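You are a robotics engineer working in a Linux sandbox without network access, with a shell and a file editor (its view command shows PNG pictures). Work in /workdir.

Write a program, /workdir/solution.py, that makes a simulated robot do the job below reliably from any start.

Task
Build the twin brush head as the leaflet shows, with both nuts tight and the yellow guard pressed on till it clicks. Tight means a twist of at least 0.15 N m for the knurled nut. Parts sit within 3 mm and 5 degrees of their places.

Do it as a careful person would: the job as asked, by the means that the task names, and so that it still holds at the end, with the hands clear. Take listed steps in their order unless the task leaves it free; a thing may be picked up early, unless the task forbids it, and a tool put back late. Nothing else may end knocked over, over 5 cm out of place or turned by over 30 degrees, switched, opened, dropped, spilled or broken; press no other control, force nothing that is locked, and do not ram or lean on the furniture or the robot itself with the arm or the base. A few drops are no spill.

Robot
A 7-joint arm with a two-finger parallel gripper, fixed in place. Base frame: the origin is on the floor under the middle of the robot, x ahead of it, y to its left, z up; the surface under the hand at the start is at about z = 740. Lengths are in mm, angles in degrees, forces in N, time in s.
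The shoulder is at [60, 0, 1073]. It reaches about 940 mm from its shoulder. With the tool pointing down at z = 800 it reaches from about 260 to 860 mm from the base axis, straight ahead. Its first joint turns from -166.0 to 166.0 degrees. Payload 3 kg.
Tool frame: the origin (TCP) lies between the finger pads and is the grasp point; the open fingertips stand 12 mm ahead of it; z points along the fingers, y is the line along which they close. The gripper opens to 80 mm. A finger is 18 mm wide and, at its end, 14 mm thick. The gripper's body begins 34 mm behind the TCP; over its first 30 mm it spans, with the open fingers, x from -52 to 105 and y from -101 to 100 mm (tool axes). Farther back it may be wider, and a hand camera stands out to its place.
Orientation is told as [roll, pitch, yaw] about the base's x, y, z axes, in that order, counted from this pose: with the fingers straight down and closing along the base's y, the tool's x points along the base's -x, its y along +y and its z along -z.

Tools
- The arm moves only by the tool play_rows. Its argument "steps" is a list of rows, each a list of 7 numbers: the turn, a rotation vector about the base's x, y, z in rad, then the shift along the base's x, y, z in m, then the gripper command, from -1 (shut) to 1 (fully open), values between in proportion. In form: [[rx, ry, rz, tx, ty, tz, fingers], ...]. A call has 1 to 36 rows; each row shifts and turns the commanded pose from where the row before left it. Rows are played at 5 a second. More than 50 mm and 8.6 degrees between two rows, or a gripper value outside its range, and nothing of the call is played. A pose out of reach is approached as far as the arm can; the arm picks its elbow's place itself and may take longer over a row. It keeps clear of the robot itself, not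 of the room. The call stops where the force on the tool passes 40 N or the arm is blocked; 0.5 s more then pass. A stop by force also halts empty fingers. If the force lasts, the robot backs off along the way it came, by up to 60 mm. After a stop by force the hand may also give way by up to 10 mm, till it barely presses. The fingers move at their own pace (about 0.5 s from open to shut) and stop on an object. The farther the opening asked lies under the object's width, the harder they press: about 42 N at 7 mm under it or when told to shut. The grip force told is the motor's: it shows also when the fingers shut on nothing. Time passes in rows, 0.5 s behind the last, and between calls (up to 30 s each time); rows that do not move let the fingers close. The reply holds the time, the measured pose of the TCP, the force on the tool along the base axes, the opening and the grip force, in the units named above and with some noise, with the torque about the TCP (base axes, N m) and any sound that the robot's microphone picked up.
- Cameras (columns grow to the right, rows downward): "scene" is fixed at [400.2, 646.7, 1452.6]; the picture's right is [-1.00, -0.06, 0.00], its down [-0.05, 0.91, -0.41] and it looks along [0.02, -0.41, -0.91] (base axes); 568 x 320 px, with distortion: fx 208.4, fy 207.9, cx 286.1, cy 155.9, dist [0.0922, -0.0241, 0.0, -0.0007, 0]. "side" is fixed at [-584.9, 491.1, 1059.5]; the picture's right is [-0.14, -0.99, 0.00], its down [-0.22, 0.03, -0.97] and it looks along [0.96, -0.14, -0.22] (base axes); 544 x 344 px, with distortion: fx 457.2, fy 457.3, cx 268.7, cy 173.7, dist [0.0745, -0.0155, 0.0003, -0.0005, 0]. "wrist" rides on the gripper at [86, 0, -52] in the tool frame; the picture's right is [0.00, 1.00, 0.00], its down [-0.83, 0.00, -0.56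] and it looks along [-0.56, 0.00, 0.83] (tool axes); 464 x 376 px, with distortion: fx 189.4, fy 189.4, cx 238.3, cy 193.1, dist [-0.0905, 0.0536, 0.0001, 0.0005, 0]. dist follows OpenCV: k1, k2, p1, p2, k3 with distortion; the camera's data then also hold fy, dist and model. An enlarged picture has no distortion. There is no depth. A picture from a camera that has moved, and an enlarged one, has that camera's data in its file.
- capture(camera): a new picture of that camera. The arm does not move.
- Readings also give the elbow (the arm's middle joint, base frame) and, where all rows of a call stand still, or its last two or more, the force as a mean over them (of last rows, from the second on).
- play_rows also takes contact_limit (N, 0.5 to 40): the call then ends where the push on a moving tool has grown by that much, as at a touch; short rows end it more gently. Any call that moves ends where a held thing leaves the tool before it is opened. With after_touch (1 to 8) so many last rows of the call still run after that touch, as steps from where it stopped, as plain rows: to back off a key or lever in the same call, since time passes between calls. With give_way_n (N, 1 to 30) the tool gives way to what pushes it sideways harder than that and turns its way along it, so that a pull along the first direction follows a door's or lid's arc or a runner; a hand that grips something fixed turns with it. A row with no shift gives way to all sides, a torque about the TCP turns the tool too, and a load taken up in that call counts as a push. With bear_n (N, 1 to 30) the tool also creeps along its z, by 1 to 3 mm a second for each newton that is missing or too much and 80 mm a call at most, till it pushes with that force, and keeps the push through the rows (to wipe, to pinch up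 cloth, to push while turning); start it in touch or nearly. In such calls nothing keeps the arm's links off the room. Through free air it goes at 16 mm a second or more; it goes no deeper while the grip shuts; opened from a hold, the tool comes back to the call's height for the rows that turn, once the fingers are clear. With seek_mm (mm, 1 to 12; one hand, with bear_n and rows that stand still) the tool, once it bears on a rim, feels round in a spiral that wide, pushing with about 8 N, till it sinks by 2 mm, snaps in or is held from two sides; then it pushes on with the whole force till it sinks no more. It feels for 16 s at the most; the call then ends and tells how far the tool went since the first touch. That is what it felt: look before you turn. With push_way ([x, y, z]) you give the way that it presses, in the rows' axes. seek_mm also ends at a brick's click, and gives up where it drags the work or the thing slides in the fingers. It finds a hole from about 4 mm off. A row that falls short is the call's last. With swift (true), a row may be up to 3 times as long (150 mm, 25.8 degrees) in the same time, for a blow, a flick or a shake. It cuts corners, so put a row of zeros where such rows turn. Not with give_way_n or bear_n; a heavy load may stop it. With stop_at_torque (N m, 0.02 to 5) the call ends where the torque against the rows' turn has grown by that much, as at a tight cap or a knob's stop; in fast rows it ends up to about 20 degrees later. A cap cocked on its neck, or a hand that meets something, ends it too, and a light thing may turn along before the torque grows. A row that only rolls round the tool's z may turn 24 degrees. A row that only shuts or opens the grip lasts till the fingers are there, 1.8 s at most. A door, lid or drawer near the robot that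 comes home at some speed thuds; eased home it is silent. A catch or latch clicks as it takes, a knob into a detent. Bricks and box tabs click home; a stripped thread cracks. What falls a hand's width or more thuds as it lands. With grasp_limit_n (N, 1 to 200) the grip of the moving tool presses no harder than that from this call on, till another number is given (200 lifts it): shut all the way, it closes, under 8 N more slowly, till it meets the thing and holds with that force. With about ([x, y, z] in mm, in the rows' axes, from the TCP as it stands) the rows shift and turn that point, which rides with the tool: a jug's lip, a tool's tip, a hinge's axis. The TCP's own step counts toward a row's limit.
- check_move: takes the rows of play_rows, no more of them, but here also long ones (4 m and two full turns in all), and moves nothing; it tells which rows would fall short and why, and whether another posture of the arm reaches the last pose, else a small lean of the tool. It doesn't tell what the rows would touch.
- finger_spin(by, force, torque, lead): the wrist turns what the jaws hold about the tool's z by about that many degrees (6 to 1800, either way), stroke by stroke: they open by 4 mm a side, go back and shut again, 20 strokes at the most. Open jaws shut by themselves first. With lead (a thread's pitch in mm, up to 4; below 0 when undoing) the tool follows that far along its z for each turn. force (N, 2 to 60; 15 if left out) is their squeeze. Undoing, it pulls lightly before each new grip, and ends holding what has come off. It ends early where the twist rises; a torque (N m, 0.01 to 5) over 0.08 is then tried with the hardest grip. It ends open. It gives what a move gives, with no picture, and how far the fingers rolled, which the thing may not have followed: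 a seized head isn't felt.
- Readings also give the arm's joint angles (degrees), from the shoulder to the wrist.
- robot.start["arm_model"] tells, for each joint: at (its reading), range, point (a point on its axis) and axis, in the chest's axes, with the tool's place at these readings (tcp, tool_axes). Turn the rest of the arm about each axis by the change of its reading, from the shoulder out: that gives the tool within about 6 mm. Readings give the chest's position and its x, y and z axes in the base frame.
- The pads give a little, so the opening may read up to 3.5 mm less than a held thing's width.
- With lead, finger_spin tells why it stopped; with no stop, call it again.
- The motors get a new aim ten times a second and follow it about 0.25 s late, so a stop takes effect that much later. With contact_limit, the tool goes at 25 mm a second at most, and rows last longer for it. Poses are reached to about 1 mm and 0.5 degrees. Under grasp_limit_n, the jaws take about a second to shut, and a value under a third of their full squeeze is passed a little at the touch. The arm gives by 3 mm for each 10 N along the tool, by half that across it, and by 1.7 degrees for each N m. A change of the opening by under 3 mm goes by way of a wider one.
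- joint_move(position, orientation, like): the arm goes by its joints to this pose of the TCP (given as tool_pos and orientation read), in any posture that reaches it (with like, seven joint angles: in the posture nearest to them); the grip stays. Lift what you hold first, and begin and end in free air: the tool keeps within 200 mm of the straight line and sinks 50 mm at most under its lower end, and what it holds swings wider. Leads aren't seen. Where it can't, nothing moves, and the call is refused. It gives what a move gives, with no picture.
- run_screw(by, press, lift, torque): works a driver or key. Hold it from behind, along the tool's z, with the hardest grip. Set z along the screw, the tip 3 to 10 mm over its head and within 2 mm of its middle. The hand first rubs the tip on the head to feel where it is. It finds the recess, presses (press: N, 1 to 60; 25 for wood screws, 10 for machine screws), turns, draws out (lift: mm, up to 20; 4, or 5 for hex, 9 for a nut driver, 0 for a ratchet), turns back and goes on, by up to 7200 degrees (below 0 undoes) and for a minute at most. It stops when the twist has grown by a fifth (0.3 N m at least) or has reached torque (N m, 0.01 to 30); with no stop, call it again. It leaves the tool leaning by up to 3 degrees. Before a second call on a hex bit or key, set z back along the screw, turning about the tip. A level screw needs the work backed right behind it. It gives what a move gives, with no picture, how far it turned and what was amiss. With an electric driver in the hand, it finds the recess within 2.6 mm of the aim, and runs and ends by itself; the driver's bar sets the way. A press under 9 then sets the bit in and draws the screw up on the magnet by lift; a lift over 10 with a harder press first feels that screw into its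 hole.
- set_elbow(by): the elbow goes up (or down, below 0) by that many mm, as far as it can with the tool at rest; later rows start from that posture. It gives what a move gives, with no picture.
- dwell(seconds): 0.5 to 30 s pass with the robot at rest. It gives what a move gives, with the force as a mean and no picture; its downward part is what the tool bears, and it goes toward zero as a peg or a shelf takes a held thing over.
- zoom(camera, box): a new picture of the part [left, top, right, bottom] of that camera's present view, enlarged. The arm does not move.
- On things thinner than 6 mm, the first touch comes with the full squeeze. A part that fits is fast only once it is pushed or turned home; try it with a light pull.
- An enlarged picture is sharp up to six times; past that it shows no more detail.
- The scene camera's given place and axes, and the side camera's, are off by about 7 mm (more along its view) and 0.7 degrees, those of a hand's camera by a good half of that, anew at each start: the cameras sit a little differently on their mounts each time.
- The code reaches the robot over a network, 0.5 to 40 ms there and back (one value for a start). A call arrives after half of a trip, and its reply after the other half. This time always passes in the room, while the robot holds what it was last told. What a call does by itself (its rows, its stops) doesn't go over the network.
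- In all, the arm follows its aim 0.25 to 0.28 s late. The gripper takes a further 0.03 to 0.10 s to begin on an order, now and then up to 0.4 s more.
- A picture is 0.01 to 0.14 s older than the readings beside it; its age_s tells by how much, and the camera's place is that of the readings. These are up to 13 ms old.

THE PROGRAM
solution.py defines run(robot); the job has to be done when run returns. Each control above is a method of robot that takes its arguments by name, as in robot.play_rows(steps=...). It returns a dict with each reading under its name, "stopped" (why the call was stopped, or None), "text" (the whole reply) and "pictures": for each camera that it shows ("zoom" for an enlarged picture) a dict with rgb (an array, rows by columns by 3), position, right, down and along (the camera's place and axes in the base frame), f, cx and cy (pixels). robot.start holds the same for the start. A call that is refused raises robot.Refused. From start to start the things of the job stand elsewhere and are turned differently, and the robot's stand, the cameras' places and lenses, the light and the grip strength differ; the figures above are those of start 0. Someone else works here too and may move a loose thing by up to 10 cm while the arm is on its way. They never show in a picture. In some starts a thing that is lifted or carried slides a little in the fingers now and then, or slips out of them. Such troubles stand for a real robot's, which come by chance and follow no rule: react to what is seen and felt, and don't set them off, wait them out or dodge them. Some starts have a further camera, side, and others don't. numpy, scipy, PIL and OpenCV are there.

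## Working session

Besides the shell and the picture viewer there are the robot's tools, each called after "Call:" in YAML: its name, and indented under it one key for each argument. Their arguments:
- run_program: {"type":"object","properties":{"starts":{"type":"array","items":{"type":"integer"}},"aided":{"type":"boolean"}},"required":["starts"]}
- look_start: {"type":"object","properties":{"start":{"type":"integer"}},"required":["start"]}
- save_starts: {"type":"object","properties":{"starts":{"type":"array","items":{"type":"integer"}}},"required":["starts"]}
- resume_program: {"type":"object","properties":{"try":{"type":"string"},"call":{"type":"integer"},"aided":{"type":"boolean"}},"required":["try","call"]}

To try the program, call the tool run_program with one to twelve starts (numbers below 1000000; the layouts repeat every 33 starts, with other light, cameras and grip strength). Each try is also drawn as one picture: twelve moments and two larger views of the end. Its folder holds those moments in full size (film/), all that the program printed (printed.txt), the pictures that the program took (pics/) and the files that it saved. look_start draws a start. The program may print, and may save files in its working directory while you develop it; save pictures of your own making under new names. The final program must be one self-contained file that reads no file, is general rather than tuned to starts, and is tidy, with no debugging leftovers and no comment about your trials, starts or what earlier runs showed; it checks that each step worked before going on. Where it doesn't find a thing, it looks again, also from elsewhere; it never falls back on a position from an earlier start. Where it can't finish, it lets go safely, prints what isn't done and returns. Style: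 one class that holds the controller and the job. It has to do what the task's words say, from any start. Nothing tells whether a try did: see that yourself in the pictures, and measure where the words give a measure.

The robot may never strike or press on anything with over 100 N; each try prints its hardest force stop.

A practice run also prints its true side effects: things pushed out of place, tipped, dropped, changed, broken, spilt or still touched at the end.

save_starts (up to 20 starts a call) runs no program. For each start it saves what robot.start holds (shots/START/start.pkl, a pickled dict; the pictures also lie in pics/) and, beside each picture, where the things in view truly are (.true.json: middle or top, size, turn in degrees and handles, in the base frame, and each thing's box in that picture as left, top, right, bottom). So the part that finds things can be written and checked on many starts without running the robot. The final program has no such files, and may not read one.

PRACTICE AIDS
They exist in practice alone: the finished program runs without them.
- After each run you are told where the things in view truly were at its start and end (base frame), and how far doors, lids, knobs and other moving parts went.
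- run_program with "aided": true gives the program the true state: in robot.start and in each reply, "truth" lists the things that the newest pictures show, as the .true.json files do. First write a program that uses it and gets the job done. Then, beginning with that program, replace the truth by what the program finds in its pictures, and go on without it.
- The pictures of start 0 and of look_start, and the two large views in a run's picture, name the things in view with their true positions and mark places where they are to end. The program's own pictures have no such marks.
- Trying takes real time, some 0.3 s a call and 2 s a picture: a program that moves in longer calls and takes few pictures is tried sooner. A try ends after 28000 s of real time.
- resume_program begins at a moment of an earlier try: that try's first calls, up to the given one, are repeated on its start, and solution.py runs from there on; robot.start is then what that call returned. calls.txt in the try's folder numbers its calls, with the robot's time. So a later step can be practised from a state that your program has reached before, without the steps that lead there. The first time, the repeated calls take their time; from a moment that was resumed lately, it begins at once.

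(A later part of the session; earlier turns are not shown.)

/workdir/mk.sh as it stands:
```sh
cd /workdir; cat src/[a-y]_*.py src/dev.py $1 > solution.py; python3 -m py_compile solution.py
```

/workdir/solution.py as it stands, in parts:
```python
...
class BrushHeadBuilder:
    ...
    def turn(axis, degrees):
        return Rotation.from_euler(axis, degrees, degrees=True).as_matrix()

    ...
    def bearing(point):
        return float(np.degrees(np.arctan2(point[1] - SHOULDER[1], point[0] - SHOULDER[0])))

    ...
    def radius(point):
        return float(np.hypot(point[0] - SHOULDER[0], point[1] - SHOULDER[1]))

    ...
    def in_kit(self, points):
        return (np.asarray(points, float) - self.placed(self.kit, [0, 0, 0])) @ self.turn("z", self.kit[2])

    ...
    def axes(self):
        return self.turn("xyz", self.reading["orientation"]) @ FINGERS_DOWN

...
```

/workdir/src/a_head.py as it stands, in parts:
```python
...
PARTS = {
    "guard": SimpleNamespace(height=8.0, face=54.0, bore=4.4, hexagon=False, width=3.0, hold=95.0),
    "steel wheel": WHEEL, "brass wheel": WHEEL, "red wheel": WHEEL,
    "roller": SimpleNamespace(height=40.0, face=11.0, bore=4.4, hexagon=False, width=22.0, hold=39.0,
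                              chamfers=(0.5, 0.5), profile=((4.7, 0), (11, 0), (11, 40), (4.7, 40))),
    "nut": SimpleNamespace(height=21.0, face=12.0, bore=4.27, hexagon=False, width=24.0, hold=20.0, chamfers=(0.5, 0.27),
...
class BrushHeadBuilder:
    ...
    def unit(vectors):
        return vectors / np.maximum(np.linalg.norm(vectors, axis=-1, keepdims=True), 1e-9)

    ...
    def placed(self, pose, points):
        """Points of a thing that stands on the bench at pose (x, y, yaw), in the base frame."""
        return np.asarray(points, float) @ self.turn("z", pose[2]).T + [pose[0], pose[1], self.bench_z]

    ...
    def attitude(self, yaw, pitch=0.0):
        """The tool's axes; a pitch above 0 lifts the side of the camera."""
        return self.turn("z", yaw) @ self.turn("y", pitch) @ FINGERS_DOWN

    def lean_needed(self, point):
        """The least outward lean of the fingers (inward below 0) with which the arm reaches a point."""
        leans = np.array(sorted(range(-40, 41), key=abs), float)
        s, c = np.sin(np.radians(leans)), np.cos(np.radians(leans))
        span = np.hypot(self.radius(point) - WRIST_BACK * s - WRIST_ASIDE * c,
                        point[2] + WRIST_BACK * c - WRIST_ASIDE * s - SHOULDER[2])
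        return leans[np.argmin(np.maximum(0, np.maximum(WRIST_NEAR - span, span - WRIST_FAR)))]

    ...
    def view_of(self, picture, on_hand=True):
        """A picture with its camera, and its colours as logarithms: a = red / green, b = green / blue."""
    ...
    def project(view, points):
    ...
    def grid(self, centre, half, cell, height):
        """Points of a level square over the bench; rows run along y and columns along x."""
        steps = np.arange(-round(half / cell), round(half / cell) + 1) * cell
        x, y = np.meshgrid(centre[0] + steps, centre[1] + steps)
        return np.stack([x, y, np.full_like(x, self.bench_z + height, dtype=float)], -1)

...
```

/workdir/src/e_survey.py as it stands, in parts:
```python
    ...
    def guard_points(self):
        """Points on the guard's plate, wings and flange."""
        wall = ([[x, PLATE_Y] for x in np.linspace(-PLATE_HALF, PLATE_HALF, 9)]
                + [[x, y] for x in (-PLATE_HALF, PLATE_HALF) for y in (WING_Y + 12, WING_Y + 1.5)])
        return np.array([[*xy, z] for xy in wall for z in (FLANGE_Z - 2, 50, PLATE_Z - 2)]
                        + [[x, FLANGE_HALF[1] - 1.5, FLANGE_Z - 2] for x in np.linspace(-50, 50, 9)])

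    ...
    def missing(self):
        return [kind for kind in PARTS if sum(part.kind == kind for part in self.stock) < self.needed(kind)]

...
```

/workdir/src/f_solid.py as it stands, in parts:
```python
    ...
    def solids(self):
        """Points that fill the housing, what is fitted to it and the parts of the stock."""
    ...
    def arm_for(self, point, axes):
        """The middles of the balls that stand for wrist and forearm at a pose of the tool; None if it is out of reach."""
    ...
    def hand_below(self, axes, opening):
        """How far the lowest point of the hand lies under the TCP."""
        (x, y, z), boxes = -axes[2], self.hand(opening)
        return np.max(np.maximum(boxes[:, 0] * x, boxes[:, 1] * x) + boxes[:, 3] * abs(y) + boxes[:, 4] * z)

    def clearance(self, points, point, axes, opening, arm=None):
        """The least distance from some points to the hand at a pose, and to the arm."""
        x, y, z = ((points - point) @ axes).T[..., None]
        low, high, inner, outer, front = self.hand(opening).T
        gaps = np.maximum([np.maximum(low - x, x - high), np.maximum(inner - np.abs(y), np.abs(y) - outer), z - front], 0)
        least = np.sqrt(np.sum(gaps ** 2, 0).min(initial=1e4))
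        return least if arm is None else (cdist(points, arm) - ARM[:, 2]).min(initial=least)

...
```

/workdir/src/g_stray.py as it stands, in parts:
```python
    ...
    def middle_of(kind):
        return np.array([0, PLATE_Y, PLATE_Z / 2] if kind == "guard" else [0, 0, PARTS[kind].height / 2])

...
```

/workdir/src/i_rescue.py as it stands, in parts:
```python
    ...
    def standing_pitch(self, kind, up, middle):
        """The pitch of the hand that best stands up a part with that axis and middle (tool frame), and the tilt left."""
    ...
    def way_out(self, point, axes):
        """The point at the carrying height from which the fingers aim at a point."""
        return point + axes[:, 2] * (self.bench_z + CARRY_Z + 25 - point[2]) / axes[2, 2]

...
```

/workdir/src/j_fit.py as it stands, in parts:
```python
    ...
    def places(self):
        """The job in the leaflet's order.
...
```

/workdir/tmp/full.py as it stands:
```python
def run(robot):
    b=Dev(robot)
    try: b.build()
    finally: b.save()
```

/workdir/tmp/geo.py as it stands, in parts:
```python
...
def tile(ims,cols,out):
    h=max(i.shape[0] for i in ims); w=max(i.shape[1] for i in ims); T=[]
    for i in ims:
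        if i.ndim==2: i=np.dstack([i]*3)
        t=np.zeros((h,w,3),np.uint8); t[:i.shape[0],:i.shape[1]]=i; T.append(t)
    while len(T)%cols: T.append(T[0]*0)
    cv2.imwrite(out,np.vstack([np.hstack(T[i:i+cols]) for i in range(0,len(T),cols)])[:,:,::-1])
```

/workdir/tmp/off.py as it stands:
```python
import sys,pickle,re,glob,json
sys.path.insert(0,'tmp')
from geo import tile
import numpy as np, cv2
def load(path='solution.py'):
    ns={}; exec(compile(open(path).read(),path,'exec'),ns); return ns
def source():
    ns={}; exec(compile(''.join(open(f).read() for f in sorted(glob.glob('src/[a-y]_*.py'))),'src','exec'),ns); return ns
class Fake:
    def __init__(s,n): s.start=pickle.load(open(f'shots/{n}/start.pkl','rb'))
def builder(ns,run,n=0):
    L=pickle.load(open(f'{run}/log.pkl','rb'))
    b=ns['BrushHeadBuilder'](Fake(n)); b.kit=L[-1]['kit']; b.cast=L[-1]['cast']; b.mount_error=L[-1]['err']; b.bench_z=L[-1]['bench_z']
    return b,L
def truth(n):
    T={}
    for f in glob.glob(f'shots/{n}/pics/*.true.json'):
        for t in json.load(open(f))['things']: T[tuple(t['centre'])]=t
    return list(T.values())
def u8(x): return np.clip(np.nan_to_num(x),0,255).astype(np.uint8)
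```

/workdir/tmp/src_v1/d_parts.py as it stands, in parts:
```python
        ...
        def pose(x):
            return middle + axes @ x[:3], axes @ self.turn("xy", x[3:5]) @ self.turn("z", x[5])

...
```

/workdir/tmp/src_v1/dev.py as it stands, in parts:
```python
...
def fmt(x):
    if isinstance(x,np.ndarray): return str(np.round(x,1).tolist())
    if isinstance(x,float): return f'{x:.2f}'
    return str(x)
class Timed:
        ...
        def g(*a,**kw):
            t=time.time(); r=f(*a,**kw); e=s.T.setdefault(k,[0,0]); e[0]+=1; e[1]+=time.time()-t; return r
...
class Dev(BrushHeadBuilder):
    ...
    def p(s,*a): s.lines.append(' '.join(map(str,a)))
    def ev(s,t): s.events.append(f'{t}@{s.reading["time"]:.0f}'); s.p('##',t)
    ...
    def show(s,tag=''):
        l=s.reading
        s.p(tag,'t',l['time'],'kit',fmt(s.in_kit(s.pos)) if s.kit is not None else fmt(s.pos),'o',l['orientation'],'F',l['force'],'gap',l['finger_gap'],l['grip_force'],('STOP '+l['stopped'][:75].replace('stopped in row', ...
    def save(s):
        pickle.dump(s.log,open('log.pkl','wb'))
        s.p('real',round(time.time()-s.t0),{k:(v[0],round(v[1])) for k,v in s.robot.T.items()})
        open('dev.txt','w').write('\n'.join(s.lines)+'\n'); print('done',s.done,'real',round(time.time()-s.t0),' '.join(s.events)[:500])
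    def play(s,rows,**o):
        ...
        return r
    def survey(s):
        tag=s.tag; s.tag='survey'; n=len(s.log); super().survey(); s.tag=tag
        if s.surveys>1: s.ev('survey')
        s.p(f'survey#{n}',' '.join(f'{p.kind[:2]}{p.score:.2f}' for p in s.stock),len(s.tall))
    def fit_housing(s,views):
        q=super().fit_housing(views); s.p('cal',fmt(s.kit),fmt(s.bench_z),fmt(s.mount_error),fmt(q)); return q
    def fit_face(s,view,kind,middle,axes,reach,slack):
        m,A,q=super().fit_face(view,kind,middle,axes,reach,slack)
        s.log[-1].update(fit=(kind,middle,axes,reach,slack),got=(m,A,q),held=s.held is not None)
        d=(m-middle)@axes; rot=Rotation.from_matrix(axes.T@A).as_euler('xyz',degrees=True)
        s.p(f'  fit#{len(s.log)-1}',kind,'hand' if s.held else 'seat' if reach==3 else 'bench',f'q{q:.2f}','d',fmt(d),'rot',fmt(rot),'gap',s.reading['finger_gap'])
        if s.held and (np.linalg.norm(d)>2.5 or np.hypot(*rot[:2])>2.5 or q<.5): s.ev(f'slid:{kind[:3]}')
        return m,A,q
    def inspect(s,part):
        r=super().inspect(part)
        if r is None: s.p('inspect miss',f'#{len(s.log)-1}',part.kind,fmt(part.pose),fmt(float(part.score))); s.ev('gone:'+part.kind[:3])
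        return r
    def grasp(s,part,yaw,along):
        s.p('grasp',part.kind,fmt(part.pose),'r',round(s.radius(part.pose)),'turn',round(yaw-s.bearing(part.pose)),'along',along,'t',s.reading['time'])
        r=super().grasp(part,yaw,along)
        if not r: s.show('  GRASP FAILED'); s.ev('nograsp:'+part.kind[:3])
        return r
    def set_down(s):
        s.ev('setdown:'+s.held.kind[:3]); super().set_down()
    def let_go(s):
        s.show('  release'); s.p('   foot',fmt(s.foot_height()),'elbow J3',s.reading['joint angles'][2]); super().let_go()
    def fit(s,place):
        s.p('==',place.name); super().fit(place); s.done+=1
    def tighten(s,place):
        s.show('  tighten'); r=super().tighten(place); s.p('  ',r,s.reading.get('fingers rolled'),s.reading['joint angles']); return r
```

```bash
cd /workdir && python3 - <<'E'
s=open('src/dev.py').read()
a=s.index("    def survey(s):"); b=s.index("    def fit_housing")
s=s[:a]+'''    def survey(s):
        tag=s.tag; s.tag='survey'; n=len(s.log); r=super().survey(); s.tag=tag
        if s.surveys>1: s.ev('survey')
        s.p(f'survey#{n}',' '.join(f'{p.kind[:2]}{getattr(p,"score",9):.2f}' for p in s.stock),'missing',s.missing(),'spots',[fmt(s.in_kit(x)[:2]) for x in r[:8]],len(r))
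        s.log[-1]['state']=s.state()
        return r
    def state(s):
        import copy
        return copy.deepcopy({k:getattr(s,k) for k in('stock','fitted','clutter','litter','room','awkward','surveys','held')})
    def examine(s,spot):
        tag=s.tag; s.tag='examine'; n=len(s.log); st=s.state(); s.fits=[]; t=time.process_time(); r=super().examine(spot); s.tag=tag
        if len(s.log)>n: s.log[n].update(spot=spot,state=st,views=len(s.log)-n)
        s.p(f'examine#{n}',fmt(s.in_kit(spot)[:2]),'r',round(s.radius(spot)),s.fits,'cpu',round(time.process_time()-t,1),'->',None if r is None else (r.kind,fmt(s.in_kit(r.middle)),'up',np.round(r.axes[:,2]@s.turn('z',s.kit[2]),2).tolist()))
        s.ev('ex:'+('-' if r is None else r.kind[:3]))
        return r
    def fit_stray(s,views,kind,voxels,taken):
        r=super().fit_stray(views,kind,voxels,taken); s.fits.append(f'{kind[:3]}{r.score:.2f}'); return r
    def plan_rescue(s,stray):
        r=super().plan_rescue(stray)
        s.p('  plan_rescue',stray.kind,None if r is None else (fmt(s.in_kit(r[0])),'dir',np.round(r[1][:,2]@s.turn('z',s.kit[2]),2).tolist(),'line',np.round(r[1][:,1]@s.turn('z',s.kit[2]),2).tolist(),r[2]))
        if r is None: s.ev('noplan')
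        return r
    def rescue(s,stray,*plan):
        s.ev('rescue:'+stray.kind[:3]); r=super().rescue(stray,*plan); s.show('  rescued' if r is not None else '  RESCUE FAILED'); return r
    def plan_set_down(s):
        r=super().plan_set_down()
        s.p('  plan_set_down',None if r is None else (fmt(s.in_kit(r[0])[:2]),'r',round(s.radius(r[0])),'z',fmt(r[1][2]-s.bench_z),'turn',round(r[2]-s.bearing(r[0])),'pitch',round(r[3])),'gap',s.reading['finger_gap'])
        return r
'''+s[b:]
s=s.replace("fmt(part.pose),fmt(float(part.score)))","fmt(part.pose))").replace("s.ev('setdown:'+s.held.kind[:3]); super().set_down()","s.ev('setdown:'+s.held.kind[:3]); return super().set_down()")
s=s.replace("' '.join(s.events)[:500]","' '.join(s.events)[:700]")
open('src/dev.py','w').write(s)
E
sh mk.sh tmp/full.py && python3 -m pyflakes solution.py 2>&1 | head -20; cat tmp/s1.py tmp/s3.py tmp/sv.py; nproc
```

```text
python3.13: No module named pyflakes
import sys,time; sys.path.insert(0,'tmp')
from off import *
ns=source(); np.set_printoptions(suppress=True,precision=1,linewidth=200); ims=[]
K={'red nylon wheel':'red wheel','guide roller':'roller','spacer collar':'collar','knurled nut':'nut'}
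for n in (2,5,7,10,11,13,14,15):
    b,L=builder(ns,f'runs/017_start{n}')
    idx=[i for i,l in enumerate(L) if isinstance(l['tag'],tuple)]
    T=L[0]['truth']
    for i in idx[::3]:
        t=L[i]['tag'][1]; c=np.array(t['centre']); views=[b.view_of(L[j]['pic']) for j in (i,i+1,i+2)]
        b.stock=[ns['SimpleNamespace'](kind=K.get(x['name'],'steel wheel'),pose=np.array([*x['centre'][:2],0]),score=1) for x in T if x['tilt']<3 and x['centre'][2]<762 and x['centre'][2]>740 and 'guard' not in x['name']]
        taken=ns['cKDTree'](b.solids())
        vox=np.stack([b.grid(c+[5,-7,0],36,4,z) for z in range(4,50,4)])
        t0=time.time(); F=[b.fit_stray(views,k,vox,taken) for k in ns['PARTS'] if k!='guard']
        f=max(F,key=lambda f:f.score)
        print(n,i,K[t['name']],t['tilt'],'|',f.kind,(f.middle-c),round(np.degrees(np.arccos(f.axes[2,2]))),' '.join(f'{x.kind[:2]}{x.score:.2f}' for x in F),f'{time.time()-t0:.1f}s')
        v=views[1]; im=u8((v.rgb/255)**.7*255)
        for u in b.project(v,f.middle+b.rims(f.kind)[0]@f.axes.T): cv2.circle(im,tuple(np.rint(u).astype(int)),2,(255,0,255),-1)
        h,w=im.shape[:2]; ims.append(cv2.resize(im[h//6:-h//6,w//6:-w//6],(220,190),interpolation=cv2.INTER_AREA))
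tile(ims,6,'tmp/v.png')
import sys,time; sys.path.insert(0,'tmp')
from off import *
ns=source(); np.set_printoptions(suppress=True,precision=1,linewidth=200); ims=[]
K={'red nylon wheel':'red wheel','guide roller':'roller','spacer collar':'collar','knurled nut':'nut','brass wire wheel':'brass wheel'}
for n in (2,5,7,10,11,13,14,15):
    b,L=builder(ns,f'runs/017_start{n}')
    views=[b.view_of(l['pic']) for l in L if l['tag']=='housing']
    T=L[0]['truth']
    b.stock=[ns['SimpleNamespace'](kind=K.get(x['name'],'steel wheel'),pose=np.array([*x['centre'][:2],0]),score=1) for x in T if x['tilt']<3 and x['centre'][2]<762 and x['centre'][2]>740 and 'guard' not in x['name']]
    taken=ns['cKDTree'](b.solids())
    vox=np.stack([b.grid(b.kit,108,4,z) for z in range(4,160,4)])
    t0=time.time(); F=[b.fit_stray(views,k,vox,taken) for k in ns['PARTS'] if k!='guard']
    print(n,f'{time.time()-t0:.0f}s',' '.join(f'{x.kind[:2]}{x.score:.2f}'+(str(b.in_kit(x.middle).round()) if x.score>.6 else '') for x in F))
    print('    truth',[(x['name'],b.in_kit(x['centre']).round().tolist(),x['tilt']) for x in T if np.abs(b.in_kit(x['centre'])[:2]).max()<120])
import sys,time; sys.path.insert(0,'tmp')
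from off import *
ns=source(); np.set_printoptions(suppress=True,linewidth=200,precision=1)
OUT=[];CR=[]
for run in sys.argv[1:]:
    b,L=builder(ns,run)
    V=[b.view_of(l['pic']) for l in L if l['tag']=='survey'][:15]
    it=iter(V); b.look_down_on=lambda t: next(it)
    t=time.time(); b.survey(); print(run,round(time.time()-t,1),' '.join(f'{p.kind[:2]}{p.score:.2f}' for p in b.stock))
    X,Y=np.meshgrid(np.arange(-520,620,1.25),np.arange(330,-380,-1.25)); P=b.placed(b.kit,np.stack([X,Y,0*X+10],-1))
    S=np.ma.masked_invalid([b.sample(v,v.rgb,P) for v in V]); im=u8(np.ma.median(S,0).filled(0)).copy()
    px=lambda p:(int((p[0]+520)/1.25),int((330-p[1])/1.25))
    for p in b.in_kit(b.tall): cv2.circle(im,px(p),1,(255,0,0),-1)
    for p in b.stock:
        c=px(b.in_kit(p.pose*[1,1,0])); cv2.circle(im,c,12,(0,255,0),1); cv2.putText(im,f'{p.kind[:2]}{p.score:.2f}',(c[0]+10,c[1]),0,.4,(0,0,255),1)
    OUT.append(im)
tile(OUT,2 if len(OUT)>1 else 1,'tmp/v.png')
2
```

```bash
cd /workdir && cat > tmp/a1.py <<'E'
import sys,time; sys.path.insert(0,'tmp')
from off import *
ns=source(); np.set_printoptions(suppress=True,precision=1,linewidth=200)
R=ns['Rotation']
for n in (3,8,1):
    b,L=builder(ns,f'runs/016_start{n}',n)
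    M=b.robot.start['arm_model']
    if n==3: print(M)
    J=M['joints'] if 'joints' in M else M
    err=[];none=0
    for l in L:
        r=l['reading']; b.reading=r
        q=np.array(r['joint angles'])
        P=[np.array(j['point'],float) for j in J]; A=[np.array(j['axis'],float) for j in J]
        for k in range(7):
            T=R.from_rotvec(np.radians(q[k]-J[k]['at'])*A[k]).as_matrix()
            for m in range(k+1,7): P[m]=P[k]+T@(P[m]-P[k]); A[m]=T@A[m]
        P=np.array(P)+r['chest position']
        arm=b.arm_for(b.pos,b.axes)
        if arm is None: none+=1; print('none',b.pos,r['orientation'],q); continue
        # wrist centre = closest point of axes 5,6
        a,c=A[4],A[5]; t=np.linalg.lstsq(np.stack([a,-c],1),P[5]-P[4],rcond=None)[0]; W=P[4]+t[0]*a
        err.append([np.linalg.norm(W-arm[0]),np.degrees(np.arccos(abs(b.unit(arm[0]-arm[4])@a))),abs(q[2]),np.sign((arm[1]-arm[0])@c)])
    err=np.array(err); print(n,len(L),none,np.percentile(err,[0,50,90,100],axis=0))
b,L=builder(ns,'runs/016_start3',3)
b.fitted=b.places()[:13]
p=b.placed(b.kit,[252.6,159.2,58.8])
i=[k for k,l in enumerate(L)][-3:]
for k in i: print(L[k]['reading']['tool_pos'],L[k]['reading']['orientation'],L[k]['reading']['joint angles'])
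print(p,b.bearing(p),b.radius(p))
E
python3 tmp/a1.py; tail -8 runs/016_start3/dev.txt
```

```text
{'at': [16.13, -17.64, 0.84, 144.54, 0.32, 53.1, 16.74], 'range': [[-164.0, 164.0], [-99.0, 99.0], [-164.0, 164.0], [6.0, 174.0], [-164.0, 164.0], [-33.0, 179.0], [-209.0, 119.0]], 'point': [[60.0, 0.0, 0.0], [60.0, 0.0, 0.0], [-32.0, -26.6, 301.1], [43.2, -3.6, 326.1], [384.6, 99.5, 161.5], [384.6, 99.5, 161.5], [468.8, 124.9, 54.5]], 'axis': [[0.0, 0.0, 1.0], [-0.2778, 0.9607, 0.0], [-0.2911, -0.0842, 0.953], [-0.2912, 0.9567, -0.0045], [0.7657, 0.2303, -0.6005], [-0.288, 0.9576, 0.0], [0.0, 0.0, -1.0]], 'slides': [False, False, False, False, False, False, False], 'tcp': [468.8, 124.9, -45.5], 'tool_axes': [[-1.0, 0.0001, 0.0], [0.0001, 1.0, 0.0], [0.0, 0.0, -1.0]]}
grasp guard [637.9, 471.0, 354.0] r 745 turn 135 along -8.0 t 752.0
  fit#142 guard bench q0.95 d [0.4, 0.1, -0.2] rot [-0.0, -0.2, 0.4] gap 19.3
  fit#143 guard hand q0.67 d [0.5, -0.4, 0.8] rot [-0.1, -1.0, -0.1] gap 2.9
## heard:snap
  release t 776.0 kit [-7.2, 37.6, 136.3] o [-0.1, -0.7, 179.9] F [-0.7, -6.9, 13.7] gap 2.9 27.9 
   foot 40.84 elbow J3 41.1
  fit#144 guard seat q0.65 d [0.1, 0.5, -0.0] rot [0.0, 0.0, -0.2] gap 7.4
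real 955 {'play_rows': (367, 693), 'zoom': (145, 182), 'set_elbow': (4, 5)}Traceback (most recent call last):
  File "/workdir/tmp/a1.py", line 14, in <module>
    P=[np.array(j['point'],float) for j in J]; A=[np.array(j['axis'],float) for j in J]
                ~^^^^^^^^^
TypeError: string indices must be integers, not 'str'
```

```bash
cd /workdir && sed -i "s/    J=M\['joints'\] if 'joints' in M else M/    J=[dict(point=p,axis=a,at=t) for p,a,t in zip(M['point'],M['axis'],M['at'])]/; s/    if n==3: print(M)//" tmp/a1.py && python3 tmp/a1.py; grep -n -i "stop\|fail" runs/016_start3/dev.txt | head -20
```

```text
3 145 0 [[ 0.4  0.5  0.6  1. ]
 [11.8  5.6 23.9  1. ]
 [26.2 14.4 47.8  1. ]
 [36.6 17.5 82.5  1. ]]
8 95 0 [[ 0.3  nan  0.1  1. ]
 [ 4.4  nan  7.9  1. ]
 [14.   nan 22.6  1. ]
 [25.4  nan 42.4  1. ]]
1 128 0 [[ 0.1  nan  0.2  1. ]
 [ 4.2  nan  9.7  1. ]
 [13.5  nan 24.8  1. ]
 [21.   nan 35.7  1. ]]
[628.6, 461.5, 890.0] [0.1, -0.2, 174.2] [14.8, 50.0, 33.8, 78.2, -29.2, 60.7, -120.8]
[377.6, 542.4, 900.2] [-0.1, -0.1, 179.9] [20.7, 33.8, 42.6, 108.2, -29.6, 49.5, -101.6]
[377.8, 543.6, 907.3] [-0.1, -0.7, 179.9] [20.3, 33.6, 43.3, 107.6, -28.5, 50.6, -102.4]
[637.1 664.5 799.1] 49.022695420510146 880.1107799086918
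40:  GRASP FAILED t 177.8 kit [-311.5, -27.4, 175.3] o [0.0, -0.1, 148.3] F [0.8, -0.1, 0.4] gap 73.0 0.1 
132:   stop t 573.0 kit [244.7, -43.7, 94.6] o [-0.1, 0.0, 174.3] F [0.4, -0.9, 0.6] gap 2.8 27.8 STOP r 7: F changed by as much as was asked; th
133:  release t 573.0 kit [244.7, -43.7, 94.6] o [-0.1, 0.0, 174.3] F [0.4, -0.9, 0.6] gap 2.8 27.8 STOP r 7: F changed by as much as was asked; th
137:   stop t 589.8 kit [252.6, 159.2, 58.8] o [-0.4, 37.3, -131.4] F [-0.2, 0.1, 0.5] gap 39.6 0.0 STOP r 5: the arm was blocked (forearm on something outside); the
138:## STOP: the arm was blocked (forearm 
139:  GRASP FAILED t 591.0 kit [253.7, 159.2, 171.9] o [-0.3, 37.2, -131.3] F [-0.3, -0.2, 1.6] gap 39.6 0.1 
145:   stop t 651.2 kit [254.8, 156.0, 68.3] o [-4.1, 37.1, -138.0] F [-0.2, 0.7, 0.6] gap 39.6 0.0 STOP r 3: the arm was blocked (forearm on something outside); the
146:## STOP: the arm was blocked (forearm 
147:  GRASP FAILED t 652.5 kit [254.2, 156.4, 173.5] o [-4.0, 36.9, -137.8] F [-1.1, -1.1, 0.1] gap 39.6 0.1 
156:   stop t 724.7 kit [-16.9, -50.9, 110.9] o [0.8, -0.1, 90.0] F [0.0, -0.8, 1.4] gap 21.1 28.2 STOP r 2: F changed by as much as was asked; th
157:  release t 724.7 kit [-16.9, -50.9, 110.9] o [0.8, -0.1, 90.0] F [0.0, -0.8, 1.4] gap 21.1 28.2 STOP r 2: F changed by as much as was asked; th/workdir/tmp/a1.py:23: RuntimeWarning: invalid value encountered in arccos
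  err.append([np.linalg.norm(W-arm[0]),np.degrees(np.arccos(abs(b.unit(arm[0]-arm[4])@a))),abs(q[2]),np.sign((arm[1]-arm[0])@c)])
```

```bash
cd /workdir && cat > tmp/a2.py <<'E'
import sys,time; sys.path.insert(0,'tmp')
from off import *
ns=source(); np.set_printoptions(suppress=True,precision=1,linewidth=200); NS=ns['SimpleNamespace']
b,L=builder(ns,'runs/016_start3',3)
b.fitted=b.places()[:13]
for p,o in (([252.6,159.2,58.8],[-0.4,37.3,-131.4]),([254.8,156.0,68.3],[-4.1,37.1,-138.0])):
    p=b.placed(b.kit,p); A=b.turn('xyz',o)@ns['FINGERS_DOWN']
    arm=b.arm_for(p,A); print(A[:,2],None if arm is None else (b.in_kit(arm),b.clearance(b.solids(),p,A,40,arm),b.clearance(b.solids(),p,A,40)))
for pitch in (-30,-20,0,20,40,54,65): print(pitch,b.hand_below(b.attitude(0,pitch),32).round(1),end=' | ')
print()
for up in ([0,0,-1],[1,0,0],[-1,0,0],[.7,0,-.7],[-.7,0,-.7],[0,0,1],[.7,0,.7]):
    print(up,[np.round(b.standing_pitch(k,np.array(up,float),np.array([0,0,2.])),0) for k in('collar','nut','roller','guard')])
# first surveys
for run in sorted(glob.glob('runs/016*')+glob.glob('runs/017*')):
    n=int(run.split('start')[1]); b,L=builder(ns,run,n)
    V=[b.view_of(l['pic']) for l in L if l['tag']=='survey'][:15]
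    it=iter(V); b.look_down_on=lambda t: next(it)
    t=time.time(); sp=b.survey(); print(run,round(time.time()-t,1),len(b.stock),min(p.score for p in b.stock).round(2),b.missing(),[(b.in_kit(s)[:2].round().tolist(),round(b.radius(s))) for s in sp],len(b.litter),len(b.room))
E
python3 tmp/a2.py
```

```text
[ 0.4  0.5 -0.8] (array([[ 124.3,   11.8,  170.1],
       [  60.3,   67.8,  170.6],
       [  76.7,  -42.9,  223.5],
       [  20.3,    6.6,  223.9],
       [  18.5, -109.6,  288.7]]), np.float64(15.228066214035508), np.float64(91.43881889176579))
[ 0.4  0.5 -0.8] (array([[ 125.8,    9.2,  179.7],
       [  62. ,   65.3,  179.7],
       [  78.2,  -45.1,  233.4],
       [  21.8,    4.4,  233.4],
       [  19.9, -111.4,  299.1]]), np.float64(20.64706279125852), np.float64(100.0))
-30 20.2 | -20 14.4 | 0 12.0 | 20 14.4 | 40 15.0 | 54 18.0 | 65 30.8 | 
[0, 0, -1] [array([0., 0.]), array([0., 0.]), array([0., 0.]), array([0., 0.])]
[1, 0, 0] [array([48., 42.]), array([48., 42.]), array([52., 38.]), array([65., 25.])]
[-1, 0, 0] [array([48., 42.]), array([-26.,  65.]), array([52., 38.]), array([-30.,  60.])]
[0.7, 0, -0.7] [array([45.,  8.]), array([45.,  8.]), array([45.,  8.]), array([45.,  8.])]
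[-0.7, 0, -0.7] [array([-26.,  21.]), array([-26.,  21.]), array([-29.,  18.]), array([-30.,  17.])]
[0, 0, 1] [array([-0.,  0.]), array([ 48., 132.]), array([-0.,  0.]), array([ 65., 115.])]
[0.7, 0, 0.7] [array([-26.,  21.]), array([48., 87.]), array([-29.,  18.]), array([65., 70.])]
runs/016_start1 13.2 15 0.79 ['brass wheel', 'collar'] [([275.0, 270.0], 861), ([-336.0, 145.0], 810), ([0.0, 0.0], 566)] 9277 1759
runs/016_start12 13.1 17 0.91 [] [([0.0, 0.0], 539)] 9925 1773
runs/016_start3 12.6 15 0.73 ['nut', 'collar'] [([358.0, -75.0], 807), ([248.0, 151.0], 871), ([0.0, 0.0], 600)] 9605 1737
runs/016_start6 12.8 16 0.82 ['guard'] [([310.0, 279.0], 843), ([0.0, 0.0], 513)] 8958 1714
runs/016_start8 11.9 15 0.59 ['steel wheel', 'red wheel'] [([-221.0, 117.0], 846), ([-319.0, 16.0], 820), ([0.0, 0.0], 647)] 14902 1866
runs/016_start9 12.1 17 0.82 [] [([0.0, 0.0], 513)] 7635 1781
runs/017_start10 12.3 16 0.9 ['collar'] [([-170.0, -191.0], 255), ([0.0, 0.0], 482)] 8123 1759
runs/017_start11 12.6 16 0.65 ['steel wheel'] [([-238.0, 109.0], 811), ([0.0, 0.0], 617)] 10762 1943
runs/017_start13 12.1 17 0.65 [] [([0.0, 0.0], 681)] 14329 1953
runs/017_start14 12.8 17 0.68 [] [([0.0, 0.0], 600)] 9687 1869
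runs/017_start15 14.0 17 0.6 [] [([0.0, 0.0], 566)] 9069 1848
runs/017_start2 13.8 17 0.68 [] [([0.0, 0.0], 585)] 9279 1794
runs/017_start5 14.2 17 0.79 [] [([0.0, 0.0], 557)] 9158 1773
runs/017_start7 13.3 17 0.63 [] [([0.0, 0.0], 567)] 9265 1755
```

```bash
cd /workdir && cat > tmp/a3.py <<'E'
import sys,time,copy; sys.path.insert(0,'tmp')
from off import *
ns=source(); np.set_printoptions(suppress=True,precision=2,linewidth=200); NS=ns['SimpleNamespace']; PARTS=ns['PARTS']
def hold(b,stray,point,axes,width):
    face = stray.middle + stray.axes @ ([0, 0, PARTS[stray.kind].height] - b.middle_of(stray.kind))
    b.held = NS(kind=stray.kind, width=width, depth=55, spin=0.0, offset=(face - point) @ axes, axes=axes.T @ stray.axes)
    b.reading=dict(b.reading,tool_pos=point)
for run in ['runs/016_start1','runs/016_start3','runs/016_start6','runs/016_start8','runs/017_start10','runs/017_start11']:
    n=int(run.split('start')[1]); b,L=builder(ns,run,n)
    V=[b.view_of(l['pic']) for l in L if l['tag']=='survey'][:15]
    it=iter(V); b.look_down_on=lambda t: next(it)
    easy=b.within_easy_reach; b.within_easy_reach=lambda xy: True
    b.survey(); allp=b.stock
    b.within_easy_reach=easy; b.clutter=None; it=iter(V); b.survey()
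    for p in allp:
        if easy(p.pose): continue
        s=NS(kind=p.kind,middle=b.placed(p.pose,b.middle_of(p.kind)),axes=b.turn('z',p.pose[2]))
        t=time.time(); plan=b.plan_rescue(s); t1=time.time()-t
        print(run,p.kind,'r',round(b.radius(p.pose)),f'{t1:.1f}s',None if plan is None else (plan[0]-s.middle,'dir',plan[1][:,2]@b.turn('z',b.bearing(p.pose)),'line',plan[1][:,1]@b.turn('z',b.bearing(p.pose))))
        if plan:
            hold(b,s,*plan); t=time.time(); d=b.plan_set_down(); print('     down',f'{time.time()-t:.1f}s',d and (b.in_kit(d[0]),round(b.radius(d[0])),d[1]-d[0],round(d[2]-b.bearing(d[0])),d[3]))
E
python3 tmp/a3.py
```

```text
runs/016_start1 brass wheel r 808 0.5s (array([-0.59, -0.43,  6.96]), 'dir', array([ 0.08, -0.06, -0.99]), 'line', array([0.62, 0.79, 0.  ]))
     down 0.2s (array([-231.52,  -69.06,    0.  ]), 572, array([-0.19, -0.71, 14.38]), 0, np.float64(-6.000000000000001))
runs/016_start1 collar r 861 0.6s (array([-2.3 , -1.67,  9.39]), 'dir', array([ 0.4 ,  0.04, -0.91]), 'line', array([ 0.1, -1. ,  0. ]))
     down 0.1s (array([ 447.18, -182.9 ,    0.  ]), 545, array([ 2.85, -0.03, 16.39]), 0, np.float64(24.0))
runs/016_start3 nut r 871 1.1s None
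runs/016_start3 collar r 807 0.5s (array([-0.72, -0.15,  6.96]), 'dir', array([ 0.1 , -0.04, -0.99]), 'line', array([0.35, 0.94, 0.  ]))
     down 0.2s (array([ 299.86, -183.34,    0.  ]), 703, array([-0.65, -0.34, 14.38]), 0, np.float64(-6.000000000000001))
runs/016_start6 guard r 843 0.4s (array([ 0.28,  0.55, 43.6 ]), 'dir', array([ 0.19, -0.24, -0.95]), 'line', array([0.79, 0.61, 0.  ]))
     down 0.1s (array([340.27, 116.63,   0.  ]), 706, array([ 0.41,  0.46, 91.3 ]), -60, np.float64(-18.0))
runs/016_start8 steel wheel r 846 0.6s (array([-1.08, -1.87,  9.66]), 'dir', array([ 0.3 , -0.08, -0.95]), 'line', array([0.27, 0.96, 0.  ]))
     down 0.2s (array([-209.16, -181.88,    0.  ]), 599, array([-0.04, -2.16, 16.66]), 0, np.float64(-18.0))
runs/016_start8 red wheel r 816 0.5s (array([-1.18, -0.86,  9.85]), 'dir', array([ 0.14, -0.16, -0.98]), 'line', array([0.76, 0.65, 0.  ]))
     down 0.2s (array([-209.16, -181.88,    0.  ]), 599, array([-0.02, -1.46, 16.85]), 0, np.float64(-12.0))
runs/017_start10 collar r 255 0.7s (array([2.16, 0.  , 9.66]), 'dir', array([-0.31, -0.02, -0.95]), 'line', array([-0.06,  1.  ,  0.  ]))
     down 0.1s (array([ 419.86, -183.49,    0.  ]), 660, array([ 0.86, -1.99, 16.66]), 0, np.float64(18.0))
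runs/017_start11 steel wheel r 811 0.5s (array([-0.72, -0.15,  6.96]), 'dir', array([ 0.1 , -0.03, -0.99]), 'line', array([0.31, 0.95, 0.  ]))
     down 0.1s (array([ 420.18, -182.38,    0.  ]), 484, array([-0.62,  0.38, 14.38]), 0, np.float64(-6.000000000000001))
```

```bash
cd /workdir && cat > tmp/a4.py <<'E'
exec(open('tmp/a3.py').read().split("for run in")[0])
run='runs/016_start3'; n=3; b,L=builder(ns,run,n)
V=[b.view_of(l['pic']) for l in L if l['tag']=='survey'][:15]
it=iter(V); b.look_down_on=lambda t: next(it); b.survey()
print([(p.kind,b.in_kit(p.pose)[:2].round()) for p in b.stock])
c=b.placed(b.kit,[248,151,10.5]); print(b.radius(c),b.lean_needed(c+[0,0,9]))
for lean in (24,30,36,42,48):
  for turn in (150,165,180,190):
    A=b.attitude(b.bearing(c)+turn,lean); p=c+[0,0,6.5]-2*A[:,2]
    arm=b.arm_for(p,A); 
    if arm is not None:
        S=b.solids(); D=ns['cdist'](S,arm)-ns['ARM'][:,2]; i,j=np.unravel_index(D.argmin(),D.shape)
        print(lean,turn,b.clearance(S,p,A,34).round(1),D.min().round(1),j,b.in_kit(S[i]),b.arm_for(b.way_out(p,A),A) is not None,p[2]-b.hand_below(A,34)-b.bench_z)
E
python3 tmp/a4.py; sed -n 125,140p runs/016_start3/dev.txt
```

```text
[('guard', array([263.,  -3.])), ('steel wheel', array([-206.,   45.])), ('steel wheel', array([-312.,  -29.])), ('brass wheel', array([-172., -101.])), ('brass wheel', array([-298.,  125.])), ('red wheel', array([-286., -157.])), ('red wheel', array([-44., 153.])), ('roller', array([42., 93.])), ('roller', array([168.,  93.])), ('nut', array([  54., -147.])), ('collar', array([ -68., -187.])), ('collar', array([ -12., -175.])), ('collar', array([ -22., -221.])), ('collar', array([  38., -197.])), ('collar', array([ 92., 117.]))]
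870.9081691071839 35.0
30 180 0.0 22.7 3 [ 24.5   4.  139.3] True 3.8397459621555754
30 190 0.0 34.6 3 [ 27.33   2.83 139.3 ] False 3.8397459621555754
36 165 0.0 -6.4 3 [ 21.67  -2.83 139.3 ] True 3.6197627856182635
36 180 0.0 9.5 3 [ 20.5  -0.  139.3] True 3.6197627856182635
42 150 0.0 -17.2 3 [ 21.67  -2.83 139.3 ] True 3.5463762879962815
42 165 0.0 -19.1 1 [28.    6.06 87.04] True 3.5463762879962815
42 180 0.0 -6.2 3 [ 20.5  -0.  139.3] True 3.5463762879962815
48 150 0.0 -19.9 1 [30.56  3.5  82.3 ] True 3.6203905071148483
48 165 0.0 -34.1 1 [52.11 -1.56 39.6 ] False 3.6203905071148483
48 180 0.0 -20.7 3 [ 21.67  -2.83 139.3 ] True 3.6203905071148483
  fit#95 nut hand q0.93 d [1.0, -0.3, -0.3] rot [0.1, -0.7, -0.0] gap 23.4
  release t 544.8 kit [-23.5, 0.0, 154.8] o [0.0, 0.6, -179.8] F [-1.8, -0.6, -0.9] gap 23.4 28.2 
   foot 135.05 elbow J3 15.5
== the right nut
grasp guard [647.9, 501.0, 238.0] r 772 turn 18 along -8.0 t 553.9
  fit#98 guard bench q0.97 d [-1.2, -0.6, -0.1] rot [-0.0, -0.1, 0.8] gap 18.6
## setdown:gua
   stop t 573.0 kit [244.7, -43.7, 94.6] o [-0.1, 0.0, 174.3] F [0.4, -0.9, 0.6] gap 2.8 27.8 STOP r 7: F changed by as much as was asked; th
  release t 573.0 kit [244.7, -43.7, 94.6] o [-0.1, 0.0, 174.3] F [0.4, -0.9, 0.6] gap 2.8 27.8 STOP r 7: F changed by as much as was asked; th
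   foot -0.07 elbow J3 9.1
grasp nut [632.9, 658.0, 0.0] r 872 turn 180 along 0.0 t 580.0
  fit#100 nut bench q0.68 d [-0.3, 0.0, 0.0] rot [0.0, -0.0, -0.0] gap 39.6
   stop t 589.8 kit [252.6, 159.2, 58.8] o [-0.4, 37.3, -131.4] F [-0.2, 0.1, 0.5] gap 39.6 0.0 STOP r 5: the arm was blocked (forearm on something outside); the
## STOP: the arm was blocked (forearm 
  GRASP FAILED t 591.0 kit [253.7, 159.2, 171.9] o [-0.3, 37.2, -131.3] F [-0.3, -0.2, 1.6] gap 39.6 0.1 
## nograsp:nut
```

```bash
cd /workdir && ls runs/016_start3 && cat runs/016_start3/printed.txt | tail -5; cat > tmp/a5.py <<'E'
exec(open('tmp/a3.py').read().split("for run in")[0])
K={'red nylon wheel':'red wheel','guide roller':'roller','spacer collar':'collar','knurled nut':'nut','brass wire wheel':'brass wheel'}
ims=[]
for n in (2,5,10,14):
    b,L=builder(ns,f'runs/017_start{n}',n)
    T=L[0]['truth']; g=[t for t in T if 'guard' in t['name']][0]; c=np.array(g['centre'])
    idx=[i for i,l in enumerate(L) if isinstance(l['tag'],tuple) and 'guard' in l['tag'][1]['name']]
    print(n,g,len(idx),b.in_kit(c))
    V=[b.view_of(l['pic']) for l in L if l['tag']=='survey'][15:]
    def off(v):
        u=b.project(v,c)/v.rgb.shape[1::-1]; return np.abs(u-.5).max()
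    V=sorted(V,key=off)[:4]
    taken=ns['cKDTree'](b.solids())
    vox=np.stack([b.grid(c+[15,-17,0],40,4,z) for z in range(4,60,4)])
    for rep in range(3):
        t0=time.time(); f=b.fit_stray(V,'guard',vox,taken); print('  ',round(f.score,2),f.middle-c,f.axes[2],f'{time.time()-t0:.1f}s')
    v=V[0]; im=u8((v.rgb/255)**.7*255)
    P=b.project(v,f.middle+(b.guard_points()-b.middle_of('guard'))@f.axes.T)
    for u in P: cv2.circle(im,tuple(np.rint(u).astype(int)),2,(255,0,255),-1)
    x,y=b.project(v,c).astype(int); im=cv2.copyMakeBorder(im,200,200,200,200,0); ims.append(im[y:y+400,x:x+400])
    plan=b.plan_rescue(f); print('   plan',None if plan is None else ((plan[0]-f.middle)@f.axes,'dir',plan[1][:,2],'line',plan[1][:,1]))
tile(ims,4,'tmp/v.png')
E
python3 tmp/a5.py
```

```text
calls.txt
dev.txt
film
film.png
log.pkl
pics
printed.txt
solution.py
done 16 real 955 lost:ste@175 nograsp:ste@178 survey@211 slid:col@440 setdown:gua@563 STOP: the arm was blocked (forearm @590 nograsp:nut@591 survey@629 STOP: the arm was blocked (forearm @651 nograsp:nut@652 survey@688 skip:nut@688 heard:snap@774Traceback (most recent call last):
  File "/workdir/tmp/a5.py", line 6, in <module>
    T=L[0]['truth']; g=[t for t in T if 'guard' in t['name']][0]; c=np.array(g['centre'])
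                       ~~~~~~~~~~~~~~~~~~~~~~~~~~~~~~~~~~~~~~^^^
IndexError: list index out of range
```

```bash
cd /workdir && python3 - <<'E'
import sys; sys.path.insert(0,'tmp')
from off import *
for n in (2,5,10,14):
    L=pickle.load(open(f'runs/017_start{n}/log.pkl','rb'))
    print(n,[(t['name'],t['tilt']) for t in L[0]['truth']])
print(truth(2)[:3])
E
```

```text
2 [('steel wire wheel', 0), ('spacer collar', 0), ('steel wire wheel', 0), ('spacer collar', 0), ('brass wire wheel', 0), ('spacer collar', 0), ('brass wire wheel', 0), ('spacer collar', 0), ('red nylon wheel', 0), ('spacer collar', 0), ('red nylon wheel', 9), ('spacer collar', 0), ('guide roller', 90), ('guide roller', 90), ('knurled nut', 0), ('knurled nut', 0)]
5 [('steel wire wheel', 0), ('spacer collar', 0), ('steel wire wheel', 0), ('spacer collar', 0), ('brass wire wheel', 0), ('spacer collar', 0), ('brass wire wheel', 0), ('spacer collar', 0), ('red nylon wheel', 0), ('spacer collar', 0), ('red nylon wheel', 15), ('spacer collar', 0), ('guide roller', 0), ('guide roller', 76), ('knurled nut', 0), ('knurled nut', 0)]
10 [('steel wire wheel', 0), ('spacer collar', 0), ('steel wire wheel', 0), ('spacer collar', 0), ('brass wire wheel', 0), ('spacer collar', 180), ('brass wire wheel', 0), ('spacer collar', 0), ('red nylon wheel', 23), ('spacer collar', 0), ('red nylon wheel', 0), ('spacer collar', 0), ('guide roller', 0), ('guide roller', 90), ('knurled nut', 0), ('knurled nut', 180)]
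14 [('steel wire wheel', 0), ('spacer collar', 0), ('steel wire wheel', 0), ('spacer collar', 0), ('brass wire wheel', 0), ('spacer collar', 90), ('brass wire wheel', 0), ('spacer collar', 0), ('red nylon wheel', 46), ('spacer collar', 0), ('red nylon wheel', 0), ('spacer collar', 0), ('guide roller', 90), ('guide roller', 0), ('knurled nut', 17), ('knurled nut', 0)]
[{'name': 'steel wire wheel', 'centre': [74.0, 516.0, 747.0], 'size': [57.0, 58.0, 14.0], 'yaw': -40.0, 'tilt': 0, 'foot_top_z': [740.0, 754.0], 'box': [328, 180, 344, 194]}, {'name': 'spacer collar', 'centre': [641.0, 416.0, 747.0], 'size': [24.0, 24.0, 14.0], 'yaw': 10.0, 'tilt': 0, 'foot_top_z': [740.0, 754.0], 'box': [174, 256, 185, 266]}, {'name': 'steel wire wheel', 'centre': [447.0, 594.0, 747.0], 'size': [57.0, 58.0, 14.0], 'yaw': -72.0, 'tilt': 0, 'foot_top_z': [740.0, 754.0], 'box': [253, 261, 272, 284]}]
```

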